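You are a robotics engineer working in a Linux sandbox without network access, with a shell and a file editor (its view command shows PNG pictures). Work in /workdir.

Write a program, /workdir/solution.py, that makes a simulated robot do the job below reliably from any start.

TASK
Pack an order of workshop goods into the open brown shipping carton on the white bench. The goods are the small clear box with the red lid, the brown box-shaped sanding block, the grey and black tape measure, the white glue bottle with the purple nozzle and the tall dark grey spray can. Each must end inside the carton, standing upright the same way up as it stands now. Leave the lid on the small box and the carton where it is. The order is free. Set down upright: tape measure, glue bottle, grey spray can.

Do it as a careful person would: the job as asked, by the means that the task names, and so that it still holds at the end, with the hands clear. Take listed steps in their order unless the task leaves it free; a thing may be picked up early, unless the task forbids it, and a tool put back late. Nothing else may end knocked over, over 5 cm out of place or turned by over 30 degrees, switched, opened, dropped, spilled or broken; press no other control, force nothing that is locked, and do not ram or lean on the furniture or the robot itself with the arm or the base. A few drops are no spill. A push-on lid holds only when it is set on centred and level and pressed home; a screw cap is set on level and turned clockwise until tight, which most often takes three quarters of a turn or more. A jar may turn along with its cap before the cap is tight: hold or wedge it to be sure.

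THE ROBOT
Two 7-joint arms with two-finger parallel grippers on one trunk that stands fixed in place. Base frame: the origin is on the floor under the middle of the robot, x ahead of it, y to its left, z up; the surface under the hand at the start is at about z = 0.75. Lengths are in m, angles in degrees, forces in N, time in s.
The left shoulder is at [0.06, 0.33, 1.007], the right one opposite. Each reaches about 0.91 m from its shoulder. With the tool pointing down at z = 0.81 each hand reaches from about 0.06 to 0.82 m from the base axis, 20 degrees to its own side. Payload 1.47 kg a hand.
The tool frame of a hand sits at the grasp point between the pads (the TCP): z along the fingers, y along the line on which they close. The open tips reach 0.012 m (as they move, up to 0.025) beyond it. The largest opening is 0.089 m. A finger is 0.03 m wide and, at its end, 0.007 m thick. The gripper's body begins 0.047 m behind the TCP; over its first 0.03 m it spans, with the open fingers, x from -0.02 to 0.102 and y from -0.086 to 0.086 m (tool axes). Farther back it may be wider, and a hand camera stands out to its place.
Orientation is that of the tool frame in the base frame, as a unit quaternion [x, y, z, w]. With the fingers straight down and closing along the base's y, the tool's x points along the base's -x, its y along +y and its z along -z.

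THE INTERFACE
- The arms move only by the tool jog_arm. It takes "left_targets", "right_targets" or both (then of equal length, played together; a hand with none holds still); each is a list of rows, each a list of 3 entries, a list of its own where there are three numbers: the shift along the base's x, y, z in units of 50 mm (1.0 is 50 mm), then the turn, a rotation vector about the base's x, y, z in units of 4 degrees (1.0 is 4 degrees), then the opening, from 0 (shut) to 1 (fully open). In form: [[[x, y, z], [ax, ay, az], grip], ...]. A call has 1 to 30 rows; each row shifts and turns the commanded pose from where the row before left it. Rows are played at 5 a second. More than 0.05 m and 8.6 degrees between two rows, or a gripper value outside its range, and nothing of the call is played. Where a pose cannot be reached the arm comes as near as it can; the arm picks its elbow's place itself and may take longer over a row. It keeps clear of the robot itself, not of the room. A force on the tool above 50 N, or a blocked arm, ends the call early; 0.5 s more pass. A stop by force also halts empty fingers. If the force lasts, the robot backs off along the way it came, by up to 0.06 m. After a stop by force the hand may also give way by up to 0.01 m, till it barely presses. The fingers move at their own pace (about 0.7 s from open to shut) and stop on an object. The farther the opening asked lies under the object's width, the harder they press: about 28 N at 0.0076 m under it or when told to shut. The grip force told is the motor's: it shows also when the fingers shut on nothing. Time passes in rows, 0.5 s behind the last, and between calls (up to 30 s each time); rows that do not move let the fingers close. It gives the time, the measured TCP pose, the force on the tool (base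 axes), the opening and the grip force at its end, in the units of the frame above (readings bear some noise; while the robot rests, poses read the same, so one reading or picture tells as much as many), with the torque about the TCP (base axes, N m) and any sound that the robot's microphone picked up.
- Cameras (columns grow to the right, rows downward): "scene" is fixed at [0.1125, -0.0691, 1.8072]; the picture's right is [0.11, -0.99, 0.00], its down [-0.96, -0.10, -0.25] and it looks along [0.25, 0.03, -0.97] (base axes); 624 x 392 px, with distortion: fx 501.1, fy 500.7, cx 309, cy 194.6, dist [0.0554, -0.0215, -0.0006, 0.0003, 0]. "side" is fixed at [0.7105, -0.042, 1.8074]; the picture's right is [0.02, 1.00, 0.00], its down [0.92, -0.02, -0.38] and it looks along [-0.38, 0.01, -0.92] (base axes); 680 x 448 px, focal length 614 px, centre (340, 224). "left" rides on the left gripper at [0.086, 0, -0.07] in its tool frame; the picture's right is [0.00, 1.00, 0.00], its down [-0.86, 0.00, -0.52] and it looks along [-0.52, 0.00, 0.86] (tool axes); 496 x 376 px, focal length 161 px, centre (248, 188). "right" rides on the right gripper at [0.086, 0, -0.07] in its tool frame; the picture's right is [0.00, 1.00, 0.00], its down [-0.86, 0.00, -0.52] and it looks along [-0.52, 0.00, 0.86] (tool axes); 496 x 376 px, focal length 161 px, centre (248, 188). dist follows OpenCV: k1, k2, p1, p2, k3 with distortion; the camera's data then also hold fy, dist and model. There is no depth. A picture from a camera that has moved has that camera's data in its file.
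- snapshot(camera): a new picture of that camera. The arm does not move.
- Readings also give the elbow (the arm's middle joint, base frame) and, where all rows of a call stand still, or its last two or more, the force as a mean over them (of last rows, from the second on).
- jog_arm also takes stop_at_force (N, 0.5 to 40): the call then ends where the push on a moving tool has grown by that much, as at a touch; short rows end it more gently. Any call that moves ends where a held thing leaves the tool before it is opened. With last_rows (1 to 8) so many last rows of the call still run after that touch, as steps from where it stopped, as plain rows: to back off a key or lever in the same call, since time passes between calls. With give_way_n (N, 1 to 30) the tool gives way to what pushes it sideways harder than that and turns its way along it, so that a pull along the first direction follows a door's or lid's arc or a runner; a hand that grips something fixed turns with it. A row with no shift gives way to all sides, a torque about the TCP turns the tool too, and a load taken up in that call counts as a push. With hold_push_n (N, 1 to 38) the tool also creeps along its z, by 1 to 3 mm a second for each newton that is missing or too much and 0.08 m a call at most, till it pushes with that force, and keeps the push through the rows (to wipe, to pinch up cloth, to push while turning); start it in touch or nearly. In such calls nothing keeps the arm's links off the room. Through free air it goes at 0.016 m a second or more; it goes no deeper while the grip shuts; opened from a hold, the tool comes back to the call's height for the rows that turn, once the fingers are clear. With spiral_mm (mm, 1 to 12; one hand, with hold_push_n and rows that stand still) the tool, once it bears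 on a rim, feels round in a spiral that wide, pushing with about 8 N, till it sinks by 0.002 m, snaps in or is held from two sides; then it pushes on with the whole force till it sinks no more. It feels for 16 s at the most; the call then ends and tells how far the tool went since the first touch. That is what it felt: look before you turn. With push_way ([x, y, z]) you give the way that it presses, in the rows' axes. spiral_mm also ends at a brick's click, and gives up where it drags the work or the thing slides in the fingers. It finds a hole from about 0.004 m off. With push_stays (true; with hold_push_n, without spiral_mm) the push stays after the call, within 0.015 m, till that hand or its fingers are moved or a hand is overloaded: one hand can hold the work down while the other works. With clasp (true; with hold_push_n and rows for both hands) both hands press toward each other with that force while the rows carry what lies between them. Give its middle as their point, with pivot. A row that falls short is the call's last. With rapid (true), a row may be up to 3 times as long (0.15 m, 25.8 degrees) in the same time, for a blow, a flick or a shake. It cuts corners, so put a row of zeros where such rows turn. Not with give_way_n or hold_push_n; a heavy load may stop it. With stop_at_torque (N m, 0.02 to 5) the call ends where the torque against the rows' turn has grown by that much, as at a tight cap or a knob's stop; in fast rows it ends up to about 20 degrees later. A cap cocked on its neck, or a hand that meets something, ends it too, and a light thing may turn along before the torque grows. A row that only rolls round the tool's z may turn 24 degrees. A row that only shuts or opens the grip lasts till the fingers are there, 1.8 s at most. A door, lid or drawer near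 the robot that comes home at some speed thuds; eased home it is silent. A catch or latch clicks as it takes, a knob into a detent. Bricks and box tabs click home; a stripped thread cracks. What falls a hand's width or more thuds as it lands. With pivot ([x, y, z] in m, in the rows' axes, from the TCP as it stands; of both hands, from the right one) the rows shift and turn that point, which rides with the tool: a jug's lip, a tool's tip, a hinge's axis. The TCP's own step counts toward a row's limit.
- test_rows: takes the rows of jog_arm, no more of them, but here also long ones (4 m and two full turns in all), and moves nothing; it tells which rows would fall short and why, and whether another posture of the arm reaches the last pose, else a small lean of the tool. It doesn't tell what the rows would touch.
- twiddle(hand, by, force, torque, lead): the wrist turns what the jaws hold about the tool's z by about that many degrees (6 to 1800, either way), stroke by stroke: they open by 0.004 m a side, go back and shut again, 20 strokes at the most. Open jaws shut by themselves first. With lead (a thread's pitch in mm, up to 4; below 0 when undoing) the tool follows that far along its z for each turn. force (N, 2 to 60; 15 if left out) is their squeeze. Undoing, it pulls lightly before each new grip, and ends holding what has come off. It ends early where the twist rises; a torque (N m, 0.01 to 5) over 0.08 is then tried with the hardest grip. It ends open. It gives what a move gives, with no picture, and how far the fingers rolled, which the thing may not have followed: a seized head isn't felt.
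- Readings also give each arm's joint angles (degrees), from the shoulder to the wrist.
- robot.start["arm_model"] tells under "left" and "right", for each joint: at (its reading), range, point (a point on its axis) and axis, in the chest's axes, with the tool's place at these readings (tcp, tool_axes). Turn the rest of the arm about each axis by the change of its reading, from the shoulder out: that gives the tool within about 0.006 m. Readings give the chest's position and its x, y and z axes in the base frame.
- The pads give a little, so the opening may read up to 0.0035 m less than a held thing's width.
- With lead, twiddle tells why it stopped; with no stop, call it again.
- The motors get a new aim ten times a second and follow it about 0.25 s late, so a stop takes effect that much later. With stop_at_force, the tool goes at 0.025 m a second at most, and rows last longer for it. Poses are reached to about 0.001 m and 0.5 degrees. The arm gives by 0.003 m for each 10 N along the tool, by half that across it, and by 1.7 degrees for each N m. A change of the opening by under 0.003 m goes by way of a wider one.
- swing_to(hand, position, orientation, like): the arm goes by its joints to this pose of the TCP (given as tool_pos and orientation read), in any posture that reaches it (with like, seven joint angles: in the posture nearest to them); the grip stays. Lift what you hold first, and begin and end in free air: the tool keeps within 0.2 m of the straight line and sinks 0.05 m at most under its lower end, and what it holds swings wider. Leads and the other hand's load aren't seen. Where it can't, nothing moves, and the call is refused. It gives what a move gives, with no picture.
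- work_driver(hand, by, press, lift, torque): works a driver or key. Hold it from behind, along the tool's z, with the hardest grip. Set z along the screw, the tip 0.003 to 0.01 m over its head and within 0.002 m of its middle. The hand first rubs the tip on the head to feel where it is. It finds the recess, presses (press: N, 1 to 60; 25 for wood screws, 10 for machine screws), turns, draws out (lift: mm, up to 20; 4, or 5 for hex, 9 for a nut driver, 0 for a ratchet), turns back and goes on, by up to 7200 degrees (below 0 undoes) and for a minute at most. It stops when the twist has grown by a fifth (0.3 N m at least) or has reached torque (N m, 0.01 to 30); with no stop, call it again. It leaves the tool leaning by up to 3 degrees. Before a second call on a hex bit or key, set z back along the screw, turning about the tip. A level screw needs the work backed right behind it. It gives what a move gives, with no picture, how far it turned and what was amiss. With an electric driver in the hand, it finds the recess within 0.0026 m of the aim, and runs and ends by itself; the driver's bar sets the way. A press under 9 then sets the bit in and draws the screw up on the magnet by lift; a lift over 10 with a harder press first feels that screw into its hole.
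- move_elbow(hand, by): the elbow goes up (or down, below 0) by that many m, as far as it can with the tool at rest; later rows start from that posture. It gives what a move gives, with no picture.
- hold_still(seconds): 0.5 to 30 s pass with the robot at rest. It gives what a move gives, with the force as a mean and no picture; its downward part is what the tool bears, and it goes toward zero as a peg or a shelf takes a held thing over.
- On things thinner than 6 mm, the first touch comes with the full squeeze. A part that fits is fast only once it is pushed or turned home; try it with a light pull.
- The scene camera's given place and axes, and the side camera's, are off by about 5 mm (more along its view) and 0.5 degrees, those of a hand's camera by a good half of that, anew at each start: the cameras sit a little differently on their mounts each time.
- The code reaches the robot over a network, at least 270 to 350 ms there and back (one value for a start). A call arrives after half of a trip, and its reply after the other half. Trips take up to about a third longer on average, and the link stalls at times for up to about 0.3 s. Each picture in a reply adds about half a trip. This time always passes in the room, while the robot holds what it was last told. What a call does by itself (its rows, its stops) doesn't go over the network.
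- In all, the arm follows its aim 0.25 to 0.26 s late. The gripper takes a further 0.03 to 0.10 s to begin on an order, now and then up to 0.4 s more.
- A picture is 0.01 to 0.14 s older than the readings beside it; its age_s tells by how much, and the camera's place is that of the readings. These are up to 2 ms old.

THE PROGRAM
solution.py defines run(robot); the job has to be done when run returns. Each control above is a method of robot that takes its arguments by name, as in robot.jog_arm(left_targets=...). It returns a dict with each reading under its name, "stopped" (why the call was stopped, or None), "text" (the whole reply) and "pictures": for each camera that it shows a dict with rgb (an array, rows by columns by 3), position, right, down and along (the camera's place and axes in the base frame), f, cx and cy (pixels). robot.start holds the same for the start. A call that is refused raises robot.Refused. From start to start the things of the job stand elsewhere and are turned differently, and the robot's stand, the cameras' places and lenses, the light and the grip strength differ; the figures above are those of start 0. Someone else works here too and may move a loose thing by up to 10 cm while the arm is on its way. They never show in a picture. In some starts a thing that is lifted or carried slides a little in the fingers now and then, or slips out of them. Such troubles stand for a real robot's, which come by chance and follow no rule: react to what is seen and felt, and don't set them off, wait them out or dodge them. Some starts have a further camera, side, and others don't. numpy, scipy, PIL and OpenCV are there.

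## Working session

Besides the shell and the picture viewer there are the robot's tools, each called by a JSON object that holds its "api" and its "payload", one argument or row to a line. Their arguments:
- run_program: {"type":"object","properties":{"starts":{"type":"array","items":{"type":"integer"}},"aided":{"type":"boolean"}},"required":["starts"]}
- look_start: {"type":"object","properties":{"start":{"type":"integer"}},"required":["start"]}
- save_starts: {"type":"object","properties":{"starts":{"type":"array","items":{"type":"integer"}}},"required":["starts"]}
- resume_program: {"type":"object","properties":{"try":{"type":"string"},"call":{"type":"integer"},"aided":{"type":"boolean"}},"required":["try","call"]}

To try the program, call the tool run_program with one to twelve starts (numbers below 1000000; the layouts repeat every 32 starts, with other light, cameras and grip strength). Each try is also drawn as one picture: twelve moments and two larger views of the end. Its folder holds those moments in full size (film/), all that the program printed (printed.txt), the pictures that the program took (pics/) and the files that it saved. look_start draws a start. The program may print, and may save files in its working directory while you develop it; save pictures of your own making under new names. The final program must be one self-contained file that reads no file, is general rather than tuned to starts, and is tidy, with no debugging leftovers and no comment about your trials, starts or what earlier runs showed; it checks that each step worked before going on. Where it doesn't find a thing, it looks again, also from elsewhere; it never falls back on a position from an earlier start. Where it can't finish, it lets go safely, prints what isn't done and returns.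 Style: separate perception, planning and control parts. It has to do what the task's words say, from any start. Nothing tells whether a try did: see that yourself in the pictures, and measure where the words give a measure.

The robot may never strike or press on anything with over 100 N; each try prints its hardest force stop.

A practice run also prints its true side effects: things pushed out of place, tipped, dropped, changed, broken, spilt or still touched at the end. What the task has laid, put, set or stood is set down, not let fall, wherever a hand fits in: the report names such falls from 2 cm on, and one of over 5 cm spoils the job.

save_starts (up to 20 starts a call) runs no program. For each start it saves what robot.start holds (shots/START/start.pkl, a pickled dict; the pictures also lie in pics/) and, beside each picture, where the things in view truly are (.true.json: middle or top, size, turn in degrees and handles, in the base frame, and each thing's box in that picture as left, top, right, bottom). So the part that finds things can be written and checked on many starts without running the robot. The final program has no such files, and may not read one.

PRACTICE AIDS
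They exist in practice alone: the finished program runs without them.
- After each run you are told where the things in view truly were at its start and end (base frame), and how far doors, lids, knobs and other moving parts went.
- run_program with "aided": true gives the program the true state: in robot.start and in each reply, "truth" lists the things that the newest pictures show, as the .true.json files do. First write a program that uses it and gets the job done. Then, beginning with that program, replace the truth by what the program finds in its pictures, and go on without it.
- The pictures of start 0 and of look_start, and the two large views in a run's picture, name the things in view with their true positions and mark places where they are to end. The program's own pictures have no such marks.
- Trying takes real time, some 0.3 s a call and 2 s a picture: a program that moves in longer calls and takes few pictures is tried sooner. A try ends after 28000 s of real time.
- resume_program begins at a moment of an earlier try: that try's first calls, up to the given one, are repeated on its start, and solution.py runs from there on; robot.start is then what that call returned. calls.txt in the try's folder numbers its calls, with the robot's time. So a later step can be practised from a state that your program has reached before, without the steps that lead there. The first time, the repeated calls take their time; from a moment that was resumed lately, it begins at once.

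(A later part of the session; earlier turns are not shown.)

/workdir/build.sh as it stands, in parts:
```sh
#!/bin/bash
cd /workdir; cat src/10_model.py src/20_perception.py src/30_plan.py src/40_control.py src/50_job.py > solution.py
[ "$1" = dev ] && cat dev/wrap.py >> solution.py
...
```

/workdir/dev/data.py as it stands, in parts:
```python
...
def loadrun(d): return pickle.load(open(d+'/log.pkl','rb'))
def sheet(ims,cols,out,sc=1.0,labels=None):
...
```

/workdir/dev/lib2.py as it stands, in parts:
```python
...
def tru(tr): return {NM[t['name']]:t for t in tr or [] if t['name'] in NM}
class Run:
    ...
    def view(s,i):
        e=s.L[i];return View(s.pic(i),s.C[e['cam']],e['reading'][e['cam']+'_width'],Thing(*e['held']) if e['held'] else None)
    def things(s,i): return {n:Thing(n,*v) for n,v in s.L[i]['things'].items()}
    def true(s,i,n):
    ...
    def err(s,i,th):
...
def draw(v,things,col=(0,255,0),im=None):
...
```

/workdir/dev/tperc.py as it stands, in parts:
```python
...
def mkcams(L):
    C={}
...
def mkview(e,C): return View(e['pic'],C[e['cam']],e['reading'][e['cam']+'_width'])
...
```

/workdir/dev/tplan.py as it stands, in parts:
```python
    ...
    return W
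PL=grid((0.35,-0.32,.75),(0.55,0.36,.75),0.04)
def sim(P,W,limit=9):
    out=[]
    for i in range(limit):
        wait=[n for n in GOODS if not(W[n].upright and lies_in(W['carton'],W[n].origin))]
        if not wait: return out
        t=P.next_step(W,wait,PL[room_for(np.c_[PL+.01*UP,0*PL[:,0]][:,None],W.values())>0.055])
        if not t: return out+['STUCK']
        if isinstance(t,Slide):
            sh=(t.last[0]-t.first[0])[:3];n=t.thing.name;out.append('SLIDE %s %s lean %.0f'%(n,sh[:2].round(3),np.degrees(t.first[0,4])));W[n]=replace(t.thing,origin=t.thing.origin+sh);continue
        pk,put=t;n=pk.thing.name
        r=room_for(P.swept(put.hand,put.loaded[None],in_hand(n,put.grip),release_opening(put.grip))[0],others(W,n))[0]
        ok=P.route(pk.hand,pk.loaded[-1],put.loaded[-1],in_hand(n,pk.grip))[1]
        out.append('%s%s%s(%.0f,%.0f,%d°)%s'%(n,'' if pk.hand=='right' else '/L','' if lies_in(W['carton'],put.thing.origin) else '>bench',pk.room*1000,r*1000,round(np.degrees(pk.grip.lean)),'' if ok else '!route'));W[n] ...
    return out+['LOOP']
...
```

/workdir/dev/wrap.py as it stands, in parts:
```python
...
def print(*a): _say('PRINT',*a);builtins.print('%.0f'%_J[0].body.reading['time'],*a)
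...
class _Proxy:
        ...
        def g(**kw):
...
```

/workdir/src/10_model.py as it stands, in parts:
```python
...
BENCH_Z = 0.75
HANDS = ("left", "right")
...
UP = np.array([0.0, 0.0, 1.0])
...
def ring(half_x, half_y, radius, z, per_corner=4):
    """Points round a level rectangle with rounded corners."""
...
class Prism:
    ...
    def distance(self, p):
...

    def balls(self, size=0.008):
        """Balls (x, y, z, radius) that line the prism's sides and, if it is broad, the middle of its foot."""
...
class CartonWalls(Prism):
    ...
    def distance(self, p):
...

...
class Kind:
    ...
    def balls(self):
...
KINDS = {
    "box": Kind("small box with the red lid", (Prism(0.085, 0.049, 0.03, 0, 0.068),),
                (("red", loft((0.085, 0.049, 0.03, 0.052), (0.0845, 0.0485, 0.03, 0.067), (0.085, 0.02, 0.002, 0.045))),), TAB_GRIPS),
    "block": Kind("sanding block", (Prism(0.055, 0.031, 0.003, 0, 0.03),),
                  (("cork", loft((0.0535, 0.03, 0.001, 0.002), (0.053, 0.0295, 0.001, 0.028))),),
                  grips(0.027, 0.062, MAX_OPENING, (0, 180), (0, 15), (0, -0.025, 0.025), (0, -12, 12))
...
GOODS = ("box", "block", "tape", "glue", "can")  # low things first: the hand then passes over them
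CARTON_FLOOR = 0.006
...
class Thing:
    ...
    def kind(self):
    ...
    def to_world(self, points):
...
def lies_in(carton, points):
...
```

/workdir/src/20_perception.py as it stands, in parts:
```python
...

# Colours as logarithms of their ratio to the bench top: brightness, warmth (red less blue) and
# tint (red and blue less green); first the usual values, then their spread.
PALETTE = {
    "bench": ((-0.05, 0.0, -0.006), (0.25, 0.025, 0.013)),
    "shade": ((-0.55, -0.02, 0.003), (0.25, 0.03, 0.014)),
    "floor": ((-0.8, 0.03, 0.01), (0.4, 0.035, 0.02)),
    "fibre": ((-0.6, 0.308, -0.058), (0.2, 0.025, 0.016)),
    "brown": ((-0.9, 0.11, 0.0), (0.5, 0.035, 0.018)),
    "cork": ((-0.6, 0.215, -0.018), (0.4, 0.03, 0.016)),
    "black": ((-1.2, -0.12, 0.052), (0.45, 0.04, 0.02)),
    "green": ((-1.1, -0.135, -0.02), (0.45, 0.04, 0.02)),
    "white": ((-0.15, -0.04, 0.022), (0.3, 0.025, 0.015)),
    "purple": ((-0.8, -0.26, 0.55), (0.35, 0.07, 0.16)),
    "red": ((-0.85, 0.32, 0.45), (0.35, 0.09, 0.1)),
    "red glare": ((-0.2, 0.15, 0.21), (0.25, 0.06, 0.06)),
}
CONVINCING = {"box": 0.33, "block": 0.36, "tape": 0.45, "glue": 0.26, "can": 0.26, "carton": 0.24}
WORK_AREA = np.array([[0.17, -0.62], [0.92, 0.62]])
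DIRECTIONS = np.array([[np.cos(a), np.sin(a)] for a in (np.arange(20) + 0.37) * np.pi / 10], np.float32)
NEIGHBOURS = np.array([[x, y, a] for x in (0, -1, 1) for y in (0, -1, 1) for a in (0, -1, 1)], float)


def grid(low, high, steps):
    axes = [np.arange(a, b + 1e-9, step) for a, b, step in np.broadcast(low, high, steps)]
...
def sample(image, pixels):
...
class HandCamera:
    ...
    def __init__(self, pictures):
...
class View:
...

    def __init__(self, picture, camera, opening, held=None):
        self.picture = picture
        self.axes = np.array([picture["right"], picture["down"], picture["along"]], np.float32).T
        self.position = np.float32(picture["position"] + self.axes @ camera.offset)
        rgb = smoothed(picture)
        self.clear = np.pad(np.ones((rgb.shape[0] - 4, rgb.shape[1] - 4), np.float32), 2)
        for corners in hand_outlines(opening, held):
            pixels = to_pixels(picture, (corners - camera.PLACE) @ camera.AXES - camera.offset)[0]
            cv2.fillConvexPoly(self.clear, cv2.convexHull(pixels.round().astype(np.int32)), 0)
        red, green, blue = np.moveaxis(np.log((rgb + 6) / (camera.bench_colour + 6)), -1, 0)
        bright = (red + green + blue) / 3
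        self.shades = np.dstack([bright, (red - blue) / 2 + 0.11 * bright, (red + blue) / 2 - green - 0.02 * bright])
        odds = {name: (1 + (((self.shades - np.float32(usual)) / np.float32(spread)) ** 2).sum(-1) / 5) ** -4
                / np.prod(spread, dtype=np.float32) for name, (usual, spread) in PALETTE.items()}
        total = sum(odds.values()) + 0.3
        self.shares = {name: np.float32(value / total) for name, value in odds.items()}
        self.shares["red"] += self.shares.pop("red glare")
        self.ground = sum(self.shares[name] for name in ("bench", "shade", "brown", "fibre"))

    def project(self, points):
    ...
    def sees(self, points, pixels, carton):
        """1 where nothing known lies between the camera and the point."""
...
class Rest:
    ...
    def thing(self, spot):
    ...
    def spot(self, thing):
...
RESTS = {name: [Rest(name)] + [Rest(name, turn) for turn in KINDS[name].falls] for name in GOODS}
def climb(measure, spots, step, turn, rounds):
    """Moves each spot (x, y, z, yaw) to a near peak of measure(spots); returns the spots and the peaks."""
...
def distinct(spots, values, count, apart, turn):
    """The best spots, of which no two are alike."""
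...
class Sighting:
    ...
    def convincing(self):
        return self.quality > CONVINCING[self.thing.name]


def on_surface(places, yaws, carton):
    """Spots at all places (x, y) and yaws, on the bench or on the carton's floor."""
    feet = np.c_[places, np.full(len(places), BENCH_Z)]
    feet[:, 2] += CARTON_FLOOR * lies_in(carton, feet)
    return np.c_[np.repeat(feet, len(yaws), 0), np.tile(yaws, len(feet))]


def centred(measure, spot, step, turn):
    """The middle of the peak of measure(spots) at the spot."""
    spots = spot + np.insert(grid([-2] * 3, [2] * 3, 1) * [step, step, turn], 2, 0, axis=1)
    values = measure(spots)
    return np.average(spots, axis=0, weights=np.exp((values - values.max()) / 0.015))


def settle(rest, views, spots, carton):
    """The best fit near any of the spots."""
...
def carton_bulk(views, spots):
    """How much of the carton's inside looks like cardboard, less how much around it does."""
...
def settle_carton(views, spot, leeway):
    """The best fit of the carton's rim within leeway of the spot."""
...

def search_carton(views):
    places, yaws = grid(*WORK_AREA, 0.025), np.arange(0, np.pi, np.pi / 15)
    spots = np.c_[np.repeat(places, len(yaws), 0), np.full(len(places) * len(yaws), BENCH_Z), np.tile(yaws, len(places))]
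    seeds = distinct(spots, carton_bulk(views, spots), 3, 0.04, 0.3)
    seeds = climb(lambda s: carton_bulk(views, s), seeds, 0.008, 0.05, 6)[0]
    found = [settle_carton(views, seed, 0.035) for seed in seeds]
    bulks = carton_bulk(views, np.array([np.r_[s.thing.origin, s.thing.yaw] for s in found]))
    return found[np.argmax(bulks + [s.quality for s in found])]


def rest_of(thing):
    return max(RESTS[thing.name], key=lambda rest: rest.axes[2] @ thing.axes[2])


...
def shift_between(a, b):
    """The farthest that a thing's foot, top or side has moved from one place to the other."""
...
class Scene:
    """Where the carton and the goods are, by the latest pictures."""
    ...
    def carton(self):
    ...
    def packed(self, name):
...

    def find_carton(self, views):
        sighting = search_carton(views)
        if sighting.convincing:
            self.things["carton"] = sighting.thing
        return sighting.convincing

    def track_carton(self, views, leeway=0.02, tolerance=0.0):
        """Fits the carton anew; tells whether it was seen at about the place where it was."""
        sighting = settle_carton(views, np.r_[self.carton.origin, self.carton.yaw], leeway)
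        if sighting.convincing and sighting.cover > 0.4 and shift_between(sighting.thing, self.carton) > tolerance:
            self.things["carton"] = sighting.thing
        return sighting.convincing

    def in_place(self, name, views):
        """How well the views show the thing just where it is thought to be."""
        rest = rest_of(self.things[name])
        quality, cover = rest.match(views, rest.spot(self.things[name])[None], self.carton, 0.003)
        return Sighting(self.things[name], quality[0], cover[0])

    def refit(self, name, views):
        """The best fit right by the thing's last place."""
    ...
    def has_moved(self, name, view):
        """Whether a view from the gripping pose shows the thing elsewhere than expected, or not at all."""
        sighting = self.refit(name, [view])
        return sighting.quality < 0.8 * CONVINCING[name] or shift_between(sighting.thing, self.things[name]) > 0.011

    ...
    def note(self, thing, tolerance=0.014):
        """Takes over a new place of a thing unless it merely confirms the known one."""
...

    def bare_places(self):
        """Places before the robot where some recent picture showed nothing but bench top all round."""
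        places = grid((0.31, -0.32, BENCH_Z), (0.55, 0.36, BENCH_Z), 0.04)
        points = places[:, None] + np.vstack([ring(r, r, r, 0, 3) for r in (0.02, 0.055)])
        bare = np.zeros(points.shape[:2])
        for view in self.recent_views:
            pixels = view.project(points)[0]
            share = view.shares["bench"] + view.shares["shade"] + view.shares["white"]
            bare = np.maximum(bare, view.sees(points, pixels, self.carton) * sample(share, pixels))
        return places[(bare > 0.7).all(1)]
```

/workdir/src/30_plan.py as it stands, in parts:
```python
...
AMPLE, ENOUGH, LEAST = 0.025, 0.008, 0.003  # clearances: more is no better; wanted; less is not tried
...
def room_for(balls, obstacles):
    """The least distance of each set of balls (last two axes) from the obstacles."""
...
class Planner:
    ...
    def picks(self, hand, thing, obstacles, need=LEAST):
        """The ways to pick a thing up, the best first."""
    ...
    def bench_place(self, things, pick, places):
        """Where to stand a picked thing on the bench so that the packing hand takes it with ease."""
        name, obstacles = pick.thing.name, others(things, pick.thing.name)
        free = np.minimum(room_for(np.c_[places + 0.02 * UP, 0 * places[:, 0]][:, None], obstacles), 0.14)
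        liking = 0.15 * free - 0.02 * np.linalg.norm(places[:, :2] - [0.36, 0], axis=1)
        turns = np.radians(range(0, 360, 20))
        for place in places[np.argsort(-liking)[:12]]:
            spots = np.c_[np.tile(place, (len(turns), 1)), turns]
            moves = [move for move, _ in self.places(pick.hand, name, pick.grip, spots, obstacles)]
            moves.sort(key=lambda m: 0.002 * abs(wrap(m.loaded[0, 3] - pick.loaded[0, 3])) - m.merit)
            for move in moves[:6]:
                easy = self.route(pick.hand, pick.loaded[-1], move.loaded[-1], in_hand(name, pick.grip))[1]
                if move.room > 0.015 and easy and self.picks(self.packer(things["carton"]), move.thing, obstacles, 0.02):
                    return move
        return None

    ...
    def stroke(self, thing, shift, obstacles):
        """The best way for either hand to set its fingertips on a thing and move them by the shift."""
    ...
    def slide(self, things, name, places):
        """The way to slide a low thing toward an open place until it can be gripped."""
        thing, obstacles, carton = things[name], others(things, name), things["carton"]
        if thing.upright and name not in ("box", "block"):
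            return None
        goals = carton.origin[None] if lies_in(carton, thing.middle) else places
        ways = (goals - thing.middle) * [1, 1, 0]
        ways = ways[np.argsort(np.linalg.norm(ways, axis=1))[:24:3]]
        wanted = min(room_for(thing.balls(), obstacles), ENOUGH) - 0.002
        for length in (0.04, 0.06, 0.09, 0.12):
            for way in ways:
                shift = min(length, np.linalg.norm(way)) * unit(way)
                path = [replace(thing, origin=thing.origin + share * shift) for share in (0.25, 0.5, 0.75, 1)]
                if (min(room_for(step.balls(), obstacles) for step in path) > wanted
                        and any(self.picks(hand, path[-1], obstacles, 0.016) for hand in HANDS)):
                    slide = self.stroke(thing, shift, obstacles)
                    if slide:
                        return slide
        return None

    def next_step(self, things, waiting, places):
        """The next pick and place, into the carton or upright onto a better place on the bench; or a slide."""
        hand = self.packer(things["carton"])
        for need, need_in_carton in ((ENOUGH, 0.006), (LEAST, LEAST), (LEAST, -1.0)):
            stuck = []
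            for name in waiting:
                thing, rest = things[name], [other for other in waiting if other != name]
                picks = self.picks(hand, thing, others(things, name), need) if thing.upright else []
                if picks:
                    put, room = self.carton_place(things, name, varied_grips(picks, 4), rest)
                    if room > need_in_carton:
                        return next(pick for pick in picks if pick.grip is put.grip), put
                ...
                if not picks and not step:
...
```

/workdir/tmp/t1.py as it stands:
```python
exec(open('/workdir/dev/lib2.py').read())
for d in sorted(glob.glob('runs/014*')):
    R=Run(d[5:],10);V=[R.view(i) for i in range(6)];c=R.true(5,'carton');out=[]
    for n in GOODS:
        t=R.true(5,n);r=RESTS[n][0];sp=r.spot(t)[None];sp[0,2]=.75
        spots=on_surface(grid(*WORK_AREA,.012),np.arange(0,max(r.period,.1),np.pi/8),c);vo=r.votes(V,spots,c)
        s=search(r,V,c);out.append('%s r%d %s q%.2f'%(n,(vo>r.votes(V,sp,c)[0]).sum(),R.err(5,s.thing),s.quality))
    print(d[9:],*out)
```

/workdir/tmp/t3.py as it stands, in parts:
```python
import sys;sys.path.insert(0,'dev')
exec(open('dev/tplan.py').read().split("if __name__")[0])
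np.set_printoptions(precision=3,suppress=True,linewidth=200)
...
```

View /workdir/tmp/g.png

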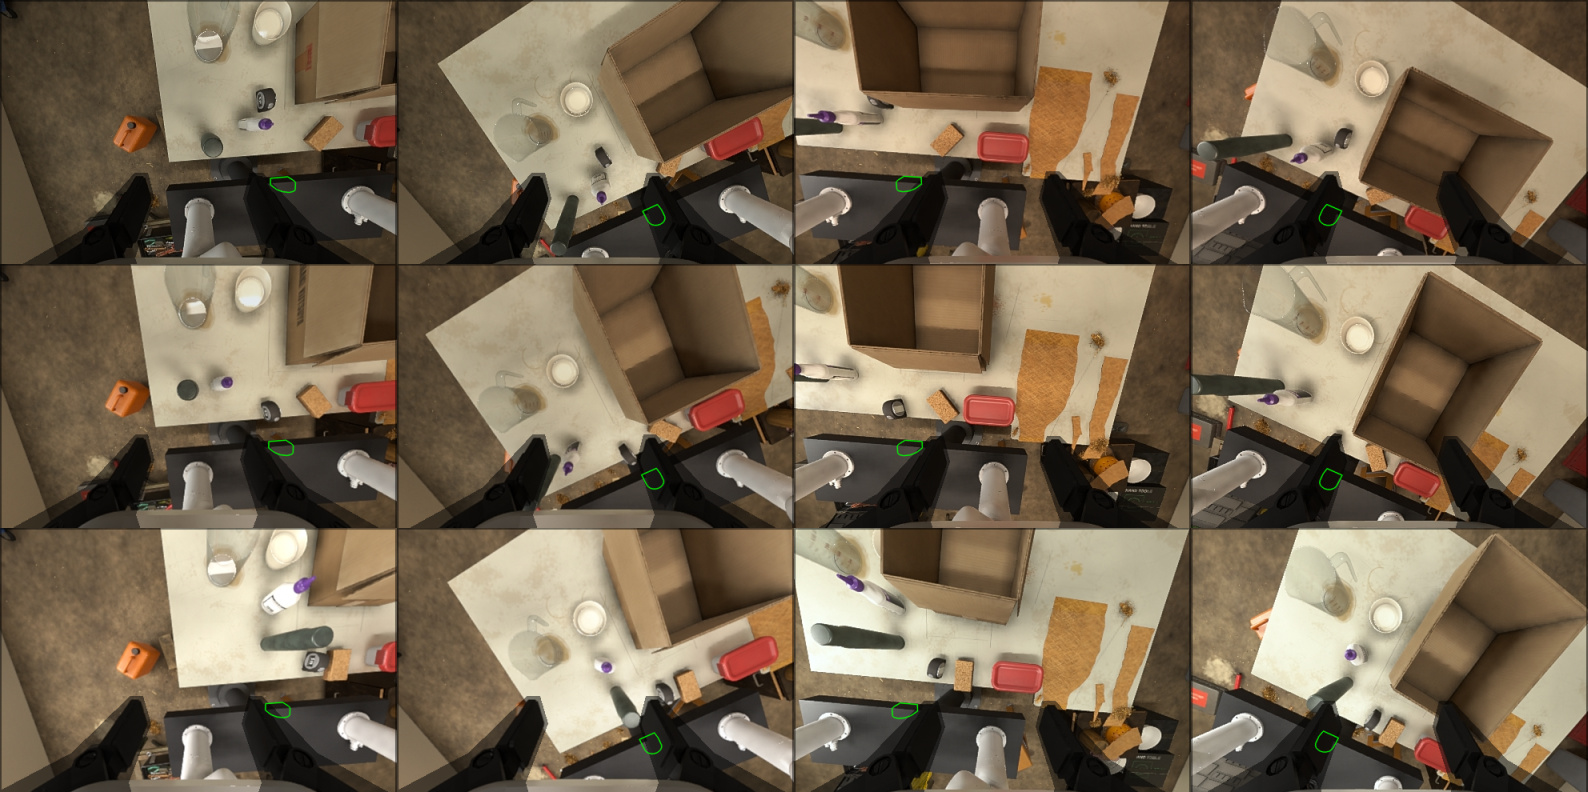

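```bash
cd /workdir && python3 - <<'EOF'
p='src/20_perception.py';s=open(p).read()
old=s[s.index('    def bare_places(self):'):]
new='''    def open_places(self):
        """Places (x, y, z, radius) before the robot, each with how far round it there is nothing but bench top.

        The known things do not count: the bench goes on under them.
        """
        points = grid((0.21, -0.42, BENCH_Z), (0.63, 0.46, BENCH_Z), 0.01)
        bare = np.max([thing.distance(points) < 0.02 for thing in self.things.values()], axis=0)
        for view in self.recent_views:
            pixels = view.project(points)[0]
            share = view.shares["bench"] + view.shares["shade"] + view.shares["white"]
            bare |= view.sees(points, pixels, self.carton) * sample(share, pixels) > 0.6
        bare = cv2.medianBlur(np.uint8(bare.reshape(len(np.unique(points[:, 1])), -1)), 3)
        radii = 0.01 * cv2.distanceTransform(np.pad(bare, 1), cv2.DIST_L2, 5)[1:-1, 1:-1]
        places = np.dstack([points.reshape(*bare.shape, 3), radii])[::2, ::2].reshape(-1, 4)
        return places[(places[:, 3] > 0.04) & (places[:, 0] < 0.56)]
'''
s=s.replace(old,new);open(p,'w').write(s)

p='src/30_plan.py';s=open(p).read()
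old=s[s.index('        free = np.minimum(room_for(np.c_[places'):s.index('            spots = np.c_[np.tile(place')]
new='''        places = places[places[:, 3] > 0.06, :3]
        free = np.minimum(room_for(np.c_[places + 0.02 * UP, 0 * places[:, 0]][:, None], obstacles), 0.14)
        liking = 0.15 * free - 0.02 * np.linalg.norm(places[:, :2] - [0.36, 0], axis=1)
        turns = np.radians(range(0, 360, 20))
        for place in places[np.argsort(-liking)[:60:4]]:
'''
s=s.replace(old,new)
old=s[s.index('        goals = carton.origin[None]'):s.index('    def next_step(')]
new='''        if lies_in(carton, thing.middle):
            places = carton.to_world(grid((-0.1, -0.06, 0), (0.1, 0.06, 0), 0.02))
        shifts = (places[:, :3] - thing.middle) * [1, 1, 0]
        lengths = np.linalg.norm(shifts, axis=1)
        wanted = min(room_for(thing.balls(), obstacles), ENOUGH) - 0.002
        for shift in shifts[np.argsort(lengths)][np.sort(np.abs(lengths - 0.075) < 0.05) | False]:
            pass
        return None

'''
new='''        if lies_in(carton, thing.middle):
            places = carton.to_world(grid((-0.1, -0.06, 0), (0.1, 0.06, 0), 0.02))
        shifts = sorted((places[:, :3] - thing.middle) * [1, 1, 0], key=np.linalg.norm)
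        wanted = min(room_for(thing.balls(), obstacles), ENOUGH) - 0.002
        for shift in (shift for shift in shifts if 0.025 < np.linalg.norm(shift) < 0.13):
            path = [replace(thing, origin=thing.origin + share * shift) for share in (0.25, 0.5, 0.75, 1)]
            if (min(room_for(step.balls(), obstacles) for step in path) > wanted
                    and any(self.picks(hand, path[-1], obstacles, 0.016) for hand in HANDS)):
                slide = self.stroke(thing, shift, obstacles)
                if slide:
                    return slide
        return None

'''
s=s.replace(old,new);open(p,'w').write(s)

p='dev/tplan.py';s=open(p).read()
s=s.replace("PL=grid((0.35,-0.32,.75),(0.55,0.36,.75),0.04)","PL=grid((0.31,-0.36,.75),(0.55,0.40,.75),0.02);PL=np.c_[PL,PL[:,0]-0.265]").replace("PL[room_for(np.c_[PL+.01*UP,0*PL[:,0]][:,None],W.values())>0.055]","PL")
open(p,'w').write(s)
EOF
export OMP_NUM_THREADS=1 OPENBLAS_NUM_THREADS=1; (python3 dev/tplan.py 21 4 > tmp/p1.txt 2>&1 & python3 dev/tplan.py 25 3 > tmp/p2.txt 2>&1; wait); cat tmp/p1.txt tmp/p2.txt
cat > tmp/t4.py <<'EOF'
exec(open('/workdir/dev/lib2.py').read())
ims=[]
for d in sorted(glob.glob('runs/014*')):
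    R=Run(d[5:],10);S=Scene();S.things={n:R.true(5,n) for n in KINDS};S.recent_views=[R.view(i) for i in range(6)]
    P=S.open_places();im=np.zeros((260,460,3),np.uint8);px=lambda p:np.c_[(0.46-p[:,1])*500,(0.72-p[:,0])*500].astype(np.int32)
    for t in S.things.values():
        so=t.kind.solids[0];cv2.fillConvexPoly(im,px(t.to_world(ring(so.half_x,so.half_y,so.radius,0))),(120,80,0))
    for q,r in zip(px(P),P[:,3]): cv2.circle(im,tuple(map(int,q)),2,(0,255,0) if r>.06 else (255,0,0),-1)
    cv2.line(im,(0,225),(460,225),(255,255,255));ims.append(im)
sheet(ims,3,'tmp/g.png',.8)
EOF
python3 tmp/t4.py
```

```text
21 box(25,10,0°) SLIDE block [-0.047  0.009] lean -17 block(23,18,0°) tape(25,16,0°) glue(25,15,15°) can(25,24,30°) 18s
4 box(25,10,0°) block(23,16,0°) tape/L>bench(16,67,45°) tape(25,18,0°) glue/L>bench(25,75,0°) glue(25,20,30°) can(25,20,0°) 20s
25 box(24,23,0°) SLIDE block [-0.028  0.08 ] lean -17 block(10,14,0°) tape(25,15,0°) glue(25,16,30°) can(25,22,15°) 24s
3 block(24,26,15°) box(25,10,0°) tape(25,13,0°) glue/L>bench(25,74,0°) glue(25,22,30°) can(25,20,0°) 28s
```

View /workdir/tmp/g.png

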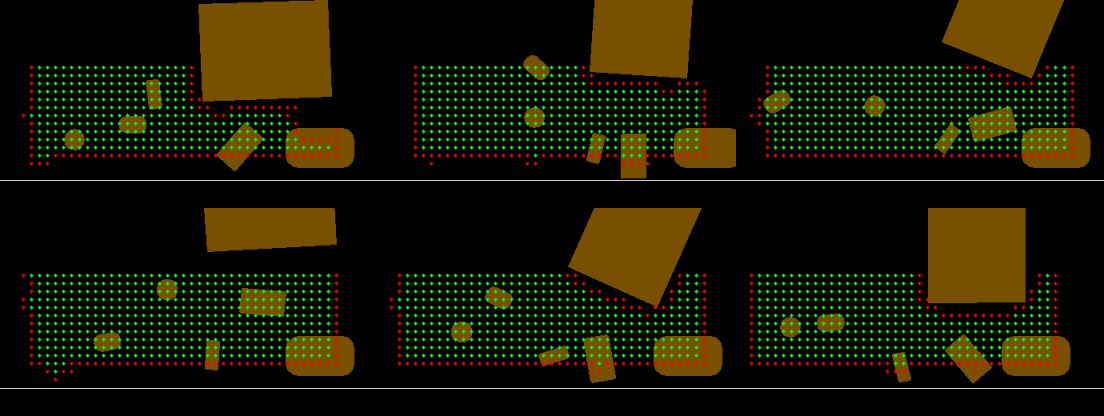

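```bash
cd /workdir && cat > tmp/t5.py <<'EOF'
exec(open('/workdir/dev/lib2.py').read())
ims=[]
for d in ('014_start28','014_start0','014_start5','014_start17'):
    R=Run(d,90);n=len(R.L);S=Scene();S.things=R.things(n-1);V=[R.view(i) for i in (n-2,n-1)]
    print(d,*['%s %s'%(g,['%.2f/%.1f'%(s.quality,s.cover) for s in (S.refit(g,[V[0]]),S.refit(g,[V[1]]),S.refit(g,V))]) for g in GOODS])
    ims+=[draw(v,S.things.values())[:280,90:406] for v in V]
sheet(ims,4,'tmp/g.png',1.25)
EOF
python3 tmp/t5.py
```

```text
014_start28 box ['0.55/1.0', '0.55/1.0', '0.58/2.0'] block ['0.32/1.0', '0.35/1.0', '0.33/2.0'] tape ['0.57/1.0', '0.52/1.0', '0.55/2.0'] glue ['0.46/0.7', '0.57/0.8', '0.56/1.5'] can ['0.38/0.7', '0.25/0.8', '0.34/1.5']
014_start0 box ['0.53/1.0', '0.54/1.0', '0.57/2.0'] block ['0.56/1.0', '0.61/1.0', '0.61/2.0'] tape ['0.66/1.0', '0.57/1.0', '0.63/2.0'] glue ['0.45/0.8', '0.37/0.8', '0.46/1.5'] can ['0.27/0.8', '0.26/0.7', '0.29/1.5']
014_start5 box ['0.54/1.0', '0.56/1.0', '0.59/2.0'] block ['0.41/1.0', '0.47/1.0', '0.44/2.0'] tape ['0.51/1.0', '0.55/1.0', '0.52/2.0'] glue ['0.38/0.8', '0.31/0.7', '0.37/1.6'] can ['0.27/0.7', '0.30/0.7', '0.30/1.5']
014_start17 box ['0.58/1.0', '0.54/1.0', '0.59/2.0'] block ['0.51/1.0', '0.51/1.0', '0.54/2.0'] tape ['0.53/1.0', '0.58/1.0', '0.56/2.0'] glue ['0.31/0.7', '0.36/0.8', '0.36/1.5'] can ['0.35/0.7', '0.30/0.8', '0.35/1.5']
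```

View /workdir/tmp/g.png

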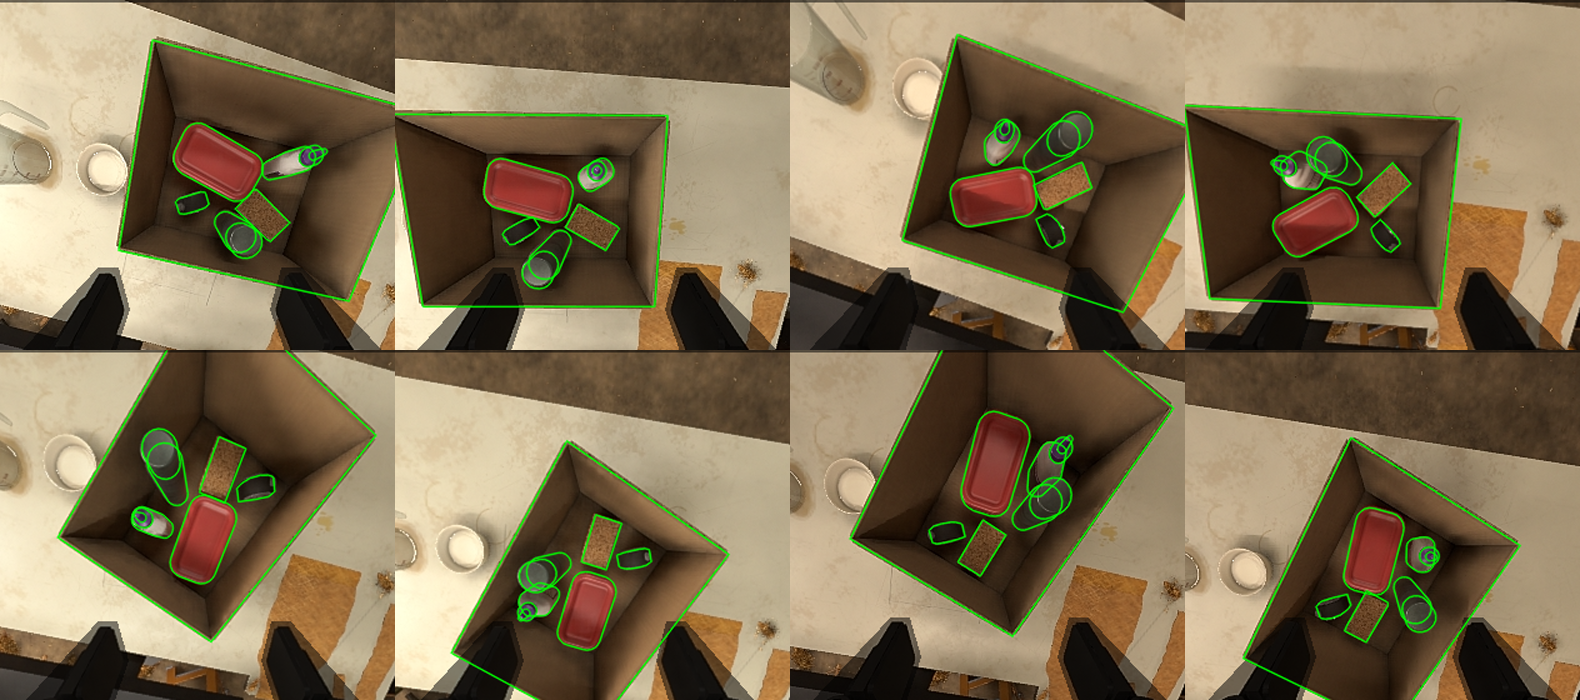

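```bash
cd /workdir && cat > tmp/t6.py <<'EOF'
exec(open('/workdir/dev/lib2.py').read())
import collections
A=collections.defaultdict(list)
for d in sorted(glob.glob('runs/014*')):
    if 'start11' in d: continue
    R=Run(d[5:],200);n=len(R.L)
    for i in (n-2,n-1):
        v=R.view(i);T=R.things(n-1);M={}
        for g in GOODS:
            T[g]=settle(RESTS[g][0],[R.view(n-2),R.view(n-1)],RESTS[g][0].spot(T[g])[None],T['carton']).thing
            for k,(c,p) in enumerate(T[g].kind.parts):
                m=np.zeros(v.clear.shape,np.uint8);cv2.fillConvexPoly(m,cv2.convexHull(v.project(T[g].to_world(p))[0].round().astype(np.int32)),1);M[g,k,c]=m
        m=np.zeros(v.clear.shape,np.uint8);cv2.fillConvexPoly(m,cv2.convexHull(v.project(T['carton'].to_world(ring(.16,.12,0,.006)))[0].round().astype(np.int32)),1)
        fl=m&(cv2.dilate(sum(M.values()),np.ones((5,5)))==0)
        A['floor',0,'brown'].append((d[9:],np.median(v.shades[fl>0],0),v.shares['brown'][fl>0].mean()))
        for k,m in M.items():
            o=sum(x for j,x in M.items() if j!=k and (j[0]!=k[0] or j[1]>k[1]));m=cv2.erode(m,np.ones((4,4)))&(o==0)
            if m.sum()>20: A[k].append((d[9:],np.median(v.shades[m>0],0),v.shares[k[2]][m>0].mean()))
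for k,a in A.items():
    print(k,PALETTE[k[2]][0],'|',*['%s %.2f'%(x[1].round(2),x[2]) for x in a[::2]])
EOF
python3 tmp/t6.py
```

```text
('floor', 0, 'brown') (-0.9, 0.11, 0.0) | [-1.33  0.08  0.03] 0.46 [-1.58  0.07  0.03] 0.45 [-1.61  0.05  0.03] 0.28 [-1.76  0.07  0.03] 0.43 [-1.17  0.09  0.03] 0.52
('box', 0, 'red') (-0.85, 0.32, 0.45) | [-0.88  0.31  0.45] 1.00 [-0.88  0.26  0.42] 1.00 [-1.01  0.28  0.45] 1.00 [-0.99  0.3   0.46] 1.00 [-0.78  0.29  0.41] 1.00
('block', 0, 'cork') (-0.6, 0.215, -0.018) | [-0.54  0.23 -0.  ] 0.93 [-1.   0.2  0. ] 0.74 [-1.07  0.18  0.01] 0.48 [-0.99  0.19  0.  ] 0.64 [-0.53  0.23 -0.  ] 0.93
('tape', 0, 'black') (-1.2, -0.12, 0.052) | [-1.64 -0.14  0.07] 0.99 [-1.77 -0.14  0.07] 0.98 [-1.76 -0.17  0.07] 0.98 [-1.72 -0.14  0.07] 0.97 [-1.55 -0.13  0.07] 0.98
('glue', 0, 'white') (-0.15, -0.04, 0.022) | [-0.3  -0.03  0.06] 0.57 [-0.87 -0.04  0.08] 0.11 [-0.37 -0.05  0.05] 0.52 [-0.46 -0.07  0.06] 0.41 [-0.21 -0.04  0.05] 0.66
('glue', 1, 'purple') (-0.8, -0.26, 0.55) | [-1.07 -0.26  0.5 ] 0.99 [-1.11 -0.29  0.57] 0.99 [-1.01 -0.28  0.56] 1.00 [-0.86 -0.27  0.45] 0.99 [-0.59 -0.24  0.5 ] 0.99
('glue', 2, 'purple') (-0.8, -0.26, 0.55) | [-1.26 -0.28  0.74] 0.99 [-1.31 -0.33  0.75] 0.98
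('can', 0, 'green') (-1.1, -0.135, -0.02) | [-1.44 -0.05  0.05] 0.14 [-1.38 -0.11  0.01] 0.53 [-1.63 -0.1   0.04] 0.23 [-1.57 -0.09  0.05] 0.12 [-1.12 -0.08 -0.01] 0.51
('can', 1, 'green') (-1.1, -0.135, -0.02) | [-0.93 -0.13  0.01] 0.67 [-1.16 -0.16  0.  ] 0.87 [-1.05 -0.16 -0.  ] 0.87 [-0.95 -0.17  0.  ] 0.81 [-0.72 -0.12 -0.  ] 0.74
```

```bash
cd /workdir && python3 - <<'EOF'
p='src/20_perception.py';s=open(p).read()
old=s[s.index('# Colours as logarithms'):s.index('CONVINCING =')]
new='''# Colours as logarithms of their ratio to the bench top: brightness, warmth (red less blue) and
# tint (red and blue less green); first the usual values, then their spread.
PALETTE = (
    ("bench", (-0.05, 0.0, -0.006), (0.25, 0.025, 0.013)),
    ("shade", (-0.55, -0.02, 0.003), (0.25, 0.03, 0.014)),
    ("floor", (-0.8, 0.03, 0.01), (0.4, 0.035, 0.02)),
    ("fibre", (-0.6, 0.308, -0.058), (0.2, 0.025, 0.016)),
    ("brown", (-0.9, 0.11, 0.0), (0.5, 0.035, 0.018)),
    ("cork", (-0.6, 0.215, -0.018), (0.4, 0.03, 0.016)),
    ("black", (-1.2, -0.12, 0.052), (0.45, 0.04, 0.02)),
    ("green", (-1.1, -0.135, -0.02), (0.45, 0.04, 0.02)),
    ("white", (-0.15, -0.04, 0.022), (0.3, 0.025, 0.015)),
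    ("purple", (-0.8, -0.26, 0.55), (0.35, 0.07, 0.16)),
    ("red", (-0.85, 0.32, 0.45), (0.35, 0.09, 0.1)),
    ("red", (-0.2, 0.15, 0.21), (0.25, 0.06, 0.06)),  # with glare
    # The same in the dim, brown light inside the carton.
    ("brown", (-1.55, 0.065, 0.03), (0.35, 0.03, 0.018)),
    ("cork", (-1.05, 0.195, 0.004), (0.3, 0.028, 0.016)),
    ("black", (-1.7, -0.15, 0.072), (0.35, 0.035, 0.02)),
    ("green", (-1.45, -0.08, 0.025), (0.35, 0.035, 0.02)),
    ("white", (-0.55, -0.04, 0.062), (0.35, 0.03, 0.02)),
)
'''
s=s.replace(old,new)
old=s[s.index('        odds = {name'):s.index('        self.ground =')]
new='''        odds = {name: 0 for name, _, _ in PALETTE}
        for name, usual, spread in PALETTE:
            misfit = (((self.shades - np.float32(usual)) / np.float32(spread)) ** 2).sum(-1)
            odds[name] += (1 + misfit / 5) ** -4 / np.prod(spread, dtype=np.float32)
        total = sum(odds.values()) + 0.3
        self.shares = {name: np.float32(value / total) for name, value in odds.items()}
'''
s=s.replace(old,new);open(p,'w').write(s)
EOF
python3 tmp/t5.py; python3 tmp/t1.py; python3 dev/tperc.py '012_*' | cut -c1-260
```

```text
014_start28 box ['0.58/1.0', '0.57/1.0', '0.61/2.0'] block ['0.57/1.0', '0.54/1.0', '0.57/2.0'] tape ['0.64/1.0', '0.55/1.0', '0.62/2.0'] glue ['0.64/0.7', '0.70/0.8', '0.72/1.5'] can ['0.48/0.7', '0.39/0.8', '0.47/1.5']
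014_start0 box ['0.54/1.0', '0.55/1.0', '0.58/2.0'] block ['0.60/1.0', '0.58/1.0', '0.62/2.0'] tape ['0.66/1.0', '0.61/1.0', '0.63/2.0'] glue ['0.65/0.8', '0.49/0.8', '0.61/1.5'] can ['0.42/0.8', '0.40/0.7', '0.44/1.5']
014_start5 box ['0.59/1.0', '0.64/1.0', '0.65/2.0'] block ['0.54/1.0', '0.58/1.0', '0.57/2.0'] tape ['0.52/1.0', '0.58/1.0', '0.56/2.0'] glue ['0.59/0.8', '0.43/0.8', '0.54/1.6'] can ['0.38/0.8', '0.39/0.7', '0.40/1.5']
014_start17 box ['0.63/1.0', '0.57/1.0', '0.64/2.0'] block ['0.62/1.0', '0.62/1.0', '0.66/2.0'] tape ['0.61/1.0', '0.59/1.0', '0.61/2.0'] glue ['0.41/0.7', '0.63/0.8', '0.56/1.5'] can ['0.50/0.7', '0.39/0.7', '0.48/1.5']
start0 box r36 (-4,-1,0°) q0.78 block r0 (1,-3,0°) q0.79 tape r89 (0,-1,-3°) q0.43 glue r3 (-0,-2,-12°) q0.47 can r0 (-2,-1,0°) q0.72
start11 box r62 (-3,3,1°) q0.70 block r2 (-1,1,1°) q0.71 tape r102 (-0,2,-2°) q0.40 glue r1 (2,0,-0°) q0.51 can r1 (2,0,0°) q0.62
start17 box r14 (-1,1,0°) q0.66 block r0 (1,-0,-0°) q0.71 tape r110 (2,-2,-3°) q0.36 glue r0 (2,-2,10°) q0.40 can r1 (1,-2,0°) q0.75
start28 box r32 (-1,2,-0°) q0.72 block r2 (0,0,-0°) q0.73 tape r122 (-2,0,3°) q0.41 glue r3 (-2,2,-2°) q0.45 can r1 (-0,0,0°) q0.69
start5 box r11 (-1,3,1°) q0.71 block r0 (-1,1,-1°) q0.70 tape r11 (-0,4,-1°) q0.36 glue r2 (-0,1,2°) q0.49 can r1 (1,1,0°) q0.64
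start9 box r15 (-4,1,1°) q0.70 block r3 (-1,-1,-1°) q0.70 tape r1482 (-6,-1,0°) q0.40 glue r5 (-1,-1,2°) q0.47 can r3 (-2,0,0°) q0.62
012_start1 carton(2,-1,-0° q0.37) box(-2,2,0° q0.68) block(-0,0,0° q0.83) tape(-0,-1,5° q0.43) alt0.36 glue(-1,1,-2° q0.47) alt0.20 can(-2,3,0° q0.66) alt0.39 t 0.4 0.7 6.2
012_start11 carton(-0,-3,-0° q0.34) box(-2,2,1° q0.66) block(-1,1,-1° q0.63) tape(1,2,-6° q0.50) alt0.36 glue(2,-0,-3° q0.52) alt0.30 can(1,1,0° q0.63) alt0.34 t 0.3 0.7 5.7
012_start16 carton(45,39,-90° q0.32) box(-1,-2,3° q0.66) block(2,-1,-0° q0.78) tape(-1,3,8° q0.41) alt0.38 glue(2,1,11° q0.54) alt0.25 can(-0,2,0° q0.64) alt0.39 t 0.3 0.7 5.8
012_start17 carton(-1,-6,-2° q0.30) box(-2,-1,2° q0.62) block(1,-1,0° q0.67) tape(3,-3,-9° q0.40) alt0.36 glue(1,-2,-2° q0.41) alt0.24 can(0,-3,0° q0.68) alt0.35 t 0.3 0.6 5.7
012_start22 carton(2,-2,-0° q0.35) box(-3,1,3° q0.70) block(-1,-1,0° q0.80) tape/lying(-230,-289,75° q0.33) alt0.32 glue(-2,-1,2° q0.48) alt0.24 can(-1,10,0° q0.50) alt0.40 t 0.3 0.6 5.6
012_start28 carton(5,-0,-0° q0.34) box(-0,1,-1° q0.70) block(-0,0,-0° q0.73) tape(0,2,-4° q0.36) alt0.35 glue(-1,1,3° q0.46) alt0.21 can(0,-1,0° q0.69) alt0.35 t 0.3 0.6 6.0
012_start5 carton(-0,-1,0° q0.38) box(-2,2,-1° q0.68) block(-3,1,-1° q0.68) tape(-0,4,2° q0.39) alt0.33 glue(0,-0,2° q0.52) alt0.25 can(0,0,0° q0.58) alt0.34 t 0.4 0.6 6.0
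012_start9 carton(4,-2,1° q0.35) box(-4,4,-0° q0.65) block(-3,1,-1° q0.72) tape(-144,298,78° q0.40) alt0.33 glue(-2,0,-4° q0.49) alt0.19 can(-5,12,0° q0.52) alt0.28 t 0.3 0.6 5.9
```

```bash
cd /workdir && python3 - <<'EOF'
p='src/20_perception.py';s=open(p).read()
s=s.replace('''    # The same in the dim, brown light inside the carton.
''',''')
DIM_PALETTE = (  # in the dim, brown light inside the carton
''')
s=s.replace("def __init__(self, picture, camera, opening, held=None):","def __init__(self, picture, camera, opening, held=None, carton=None):")
old=s[s.index('        odds = {name'):s.index('        total = sum(odds')]
new='''        dim = np.zeros_like(self.clear)
        if carton is not None:
            walls = carton.kind.solids[0]
            rim = self.project(carton.to_world(ring(walls.half_x, walls.half_y, 0, walls.top, 1)))[0]
            cv2.fillConvexPoly(dim, cv2.convexHull(rim.round().astype(np.int32)), 1)
        odds = {name: 0 for name, _, _ in PALETTE}
        for palette, weight in ((PALETTE, 1), (DIM_PALETTE, dim)):
            for name, usual, spread in palette:
                misfit = (((self.shades - np.float32(usual)) / np.float32(spread)) ** 2).sum(-1)
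                odds[name] += weight * (1 + misfit / 5) ** -4 / np.prod(spread, dtype=np.float32)
'''
s=s.replace(old,new)
s=s.replace('''        return self.quality > CONVINCING[self.thing.name]
''','''        return self.quality > CONVINCING[self.thing.name]

    @property
    def plausible(self):
        """Good enough to confirm what is expected anyway."""
        return self.quality > 0.75 * CONVINCING[self.thing.name]
''')
s=s.replace("return sighting.quality < 0.8 * CONVINCING[name] or shift","return not sighting.plausible or shift")
s=s.replace('''                if sighting.convincing:
                    self.note(sighting.thing)
                    continue
''','''                if sighting.convincing or (sighting.plausible and self.packed(name)):
                    self.note(sighting.thing)
                    continue
''')
open(p,'w').write(s)
p='dev/lib2.py';s=open(p).read()
s=s.replace("if e['held'] else None)","if e['held'] else None,s.things(i).get('carton'))");open(p,'w').write(s)
EOF
python3 tmp/t5.py; python3 tmp/t1.py | cut -c1-200; cat > tmp/t7.py <<'EOF'
exec(open('/workdir/dev/lib2.py').read())
for d in sorted(glob.glob('runs/014*')):
    R=Run(d[5:],70);I=[i for i,e in enumerate(R.L) if 'look_into' in e['tag']];out=[]
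    for a,b in zip(I[::2],I[1::2]):
        s=search_carton([R.view(a),R.view(b)]);out.append('%s q%.2f'%(R.err(b,s.thing),s.quality))
    print(d,*out)
EOF
python3 tmp/t7.py
```

```text
014_start28 box ['0.58/1.0', '0.57/1.0', '0.61/2.0'] block ['0.57/1.0', '0.54/1.0', '0.57/2.0'] tape ['0.64/1.0', '0.55/1.0', '0.62/2.0'] glue ['0.64/0.7', '0.70/0.8', '0.72/1.5'] can ['0.48/0.7', '0.39/0.8', '0.47/1.5']
014_start0 box ['0.54/1.0', '0.55/1.0', '0.58/2.0'] block ['0.60/1.0', '0.58/1.0', '0.62/2.0'] tape ['0.66/1.0', '0.61/1.0', '0.63/2.0'] glue ['0.65/0.8', '0.49/0.8', '0.61/1.5'] can ['0.42/0.8', '0.40/0.7', '0.44/1.5']
014_start5 box ['0.59/1.0', '0.64/1.0', '0.65/2.0'] block ['0.54/1.0', '0.58/1.0', '0.57/2.0'] tape ['0.52/1.0', '0.58/1.0', '0.56/2.0'] glue ['0.59/0.8', '0.43/0.8', '0.54/1.6'] can ['0.38/0.8', '0.39/0.7', '0.40/1.5']
014_start17 box ['0.63/1.0', '0.57/1.0', '0.64/2.0'] block ['0.62/1.0', '0.62/1.0', '0.66/2.0'] tape ['0.61/1.0', '0.59/1.0', '0.61/2.0'] glue ['0.41/0.7', '0.63/0.8', '0.56/1.5'] can ['0.50/0.7', '0.39/0.7', '0.48/1.5']
start0 box r36 (-5,-1,0°) q0.75 block r0 (1,-3,0°) q0.76 tape r2 (-0,-1,-4°) q0.58 glue r6 (-0,-2,-12°) q0.46 can r0 (-2,-1,0°) q0.72
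start11 box r67 (-3,3,0°) q0.67 block r1 (-0,1,1°) q0.68 tape r1 (1,1,-2°) q0.57 glue r1 (2,-0,-0°) q0.50 can r0 (2,0,0°) q0.61
start17 box r16 (-0,0,0°) q0.63 block r1 (1,-1,-0°) q0.69 tape r1 (2,-2,-3°) q0.51 glue r0 (2,-2,10°) q0.39 can r1 (1,-2,0°) q0.74
start28 box r26 (-0,2,-0°) q0.68 block r2 (0,0,-0°) q0.68 tape r0 (-1,0,2°) q0.58 glue r2 (-2,2,-2°) q0.44 can r1 (-0,0,0°) q0.67
start5 box r10 (-2,3,0°) q0.68 block r0 (-1,1,-1°) q0.67 tape r1 (-0,2,3°) q0.52 glue r3 (-0,1,-1°) q0.48 can r1 (0,2,0°) q0.62
start9 box r14 (-5,2,1°) q0.68 block r2 (-1,-1,-1°) q0.69 tape r38 (-5,-0,-1°) q0.58 glue r5 (-1,-1,1°) q0.45 can r3 (-3,2,0°) q0.63
runs/014_start0 (0,-4,1°) q0.46 (0,-4,1°) q0.46 (0,-4,1°) q0.47
runs/014_start11 (1,-2,-1°) q0.45 (1,-2,-1°) q0.46 (1,-2,-1°) q0.45
runs/014_start17 (0,-0,0°) q0.46 (0,-1,-0°) q0.47 (-0,-1,0°) q0.46 (-35,14,-0°) q0.31
runs/014_start28 (1,-1,0°) q0.47 (1,-1,0°) q0.47
runs/014_start5 (1,0,0°) q0.48 (-252,787,-85°) q0.00
runs/014_start9 (1,-2,1°) q0.42 (0,-2,1°) q0.42 (1,-2,1°) q0.42
```

```bash
cd /workdir && python3 - <<'EOF'
p='src/20_perception.py';s=open(p).read()
old=s[s.index('def search_carton'):s.index('def rest_of')]
new='''def search_carton(views):
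    """Fits of the carton's rim wherever the views show much cardboard."""
    places, yaws = grid(*WORK_AREA, 0.025), np.arange(0, np.pi, np.pi / 15)
    spots = level_spots(places, BENCH_Z, yaws)
    seeds = distinct(spots, carton_bulk(views, spots), 12, 0.07, 0.5)
    seeds = climb(lambda s: carton_bulk(views, s), seeds, 0.008, 0.05, 6)[0]
    return [settle_carton(views, seed, 0.035) for seed in seeds]


'''
s=s.replace(old,new)
old=s[s.index('def on_surface'):s.index('def centred')]
new='''def level_spots(places, height, yaws):
    """Spots (x, y, z, yaw) at all places (x, y) and yaws."""
    feet = np.c_[places, np.broadcast_to(height, len(places))]
    return np.c_[np.repeat(feet, len(yaws), 0), np.tile(yaws, len(feet))]


def on_surface(places, yaws, carton):
    """Spots on the bench or on the carton's floor."""
    return level_spots(places, BENCH_Z + CARTON_FLOOR * lies_in(carton, np.c_[places, 0 * places[:, 0]]), yaws)


'''
s=s.replace(old,new)
old=s[s.index('    def find_carton'):s.index('    def in_place')]
new='''    def find_carton(self, views):
        found = search_carton(views)
        if "carton" in self.things:
            found.append(settle_carton(views, np.r_[self.carton.origin, self.carton.yaw], 0.035))
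        bulks = carton_bulk(views, np.array([np.r_[s.thing.origin, s.thing.yaw] for s in found]))
        best = found[np.argmax(0.3 * bulks + [s.quality for s in found])]
        if best.convincing:
            self.things["carton"] = best.thing

    def track_carton(self, view):
        """Notes if the carton is plainly seen somewhat off its known place."""
        sighting = settle_carton([view], np.r_[self.carton.origin, self.carton.yaw], 0.03)
        if sighting.convincing and sighting.cover > 0.4 and shift_between(sighting.thing, self.carton) > 0.012:
            self.things["carton"] = sighting.thing

'''
s=s.replace(old,new);open(p,'w').write(s)
EOF
cat > tmp/t7.py <<'EOF'
exec(open('/workdir/dev/lib2.py').read())
for d in sorted(glob.glob('runs/014*')):
    R=Run(d[5:],70);I=[i for i,e in enumerate(R.L) if 'look_into' in e['tag']];out=[]
    for J in [(0,1,2,3),(0,1),(2,3)]+list(zip(I[::2],I[1::2]))[-2:]:
        S=Scene();t0=time.time();S.find_carton([R.view(i) for i in J]);out.append(R.err(J[0],S.carton) if S.things else 'none')
    print(d,*out,'%.1f'%(time.time()-t0))
exec(open('/workdir/dev/tperc.py').read().split("if __name__")[0])
for d in sorted(glob.glob('runs/012*')):
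    D=loadrun(d);L=D['log'];T=tru(D['start']['truth']);C=mkcams(L);S=Scene();S.find_carton([mkview(e,C) for e in L if e['tag']=='survey']);print(d[9:],err(Sighting(S.carton,0,0),T['carton']),end=' ')
EOF
python3 tmp/t7.py
```

```text
runs/014_start0 (1,-3,1°) (1,-2,1°) (1,-3,1°) (0,-4,1°) (0,-4,1°) 1.8
runs/014_start11 (-0,-1,-0°) (-1,1,-1°) (0,-2,-0°) (1,-2,-1°) (1,-2,-1°) 1.8
runs/014_start17 (2,-2,1°) (1,-7,0°) (1,-1,0°) (-0,-1,0°) (0,-1,-0°) 1.7
runs/014_start28 (-0,1,-0°) (-0,3,-0°) (0,0,0°) (1,-1,0°) (1,-1,0°) 1.6
runs/014_start5 (0,1,1°) (-0,1,1°) (1,1,0°) (1,0,0°) (2,-0,0°) 1.5
runs/014_start9 (-1,-2,1°) (-2,-1,1°) (1,-2,1°) (0,-2,1°) (1,-2,1°) 1.8
start1 [ 1.8 -0.8 -0.4] start11 [ 0.8 -5.9 -1.8] start16 [ 3.8 -1.5 -0.8] start17 [ 0.3 -3.4 -1.4] start22 [ 1.9 -1.6 -0.7] start28 [ 3.6 -0.5 -0.3] start5 [-0.6 -0.8  0.4] start9 [ 4.  -1.4  1. ] 
```

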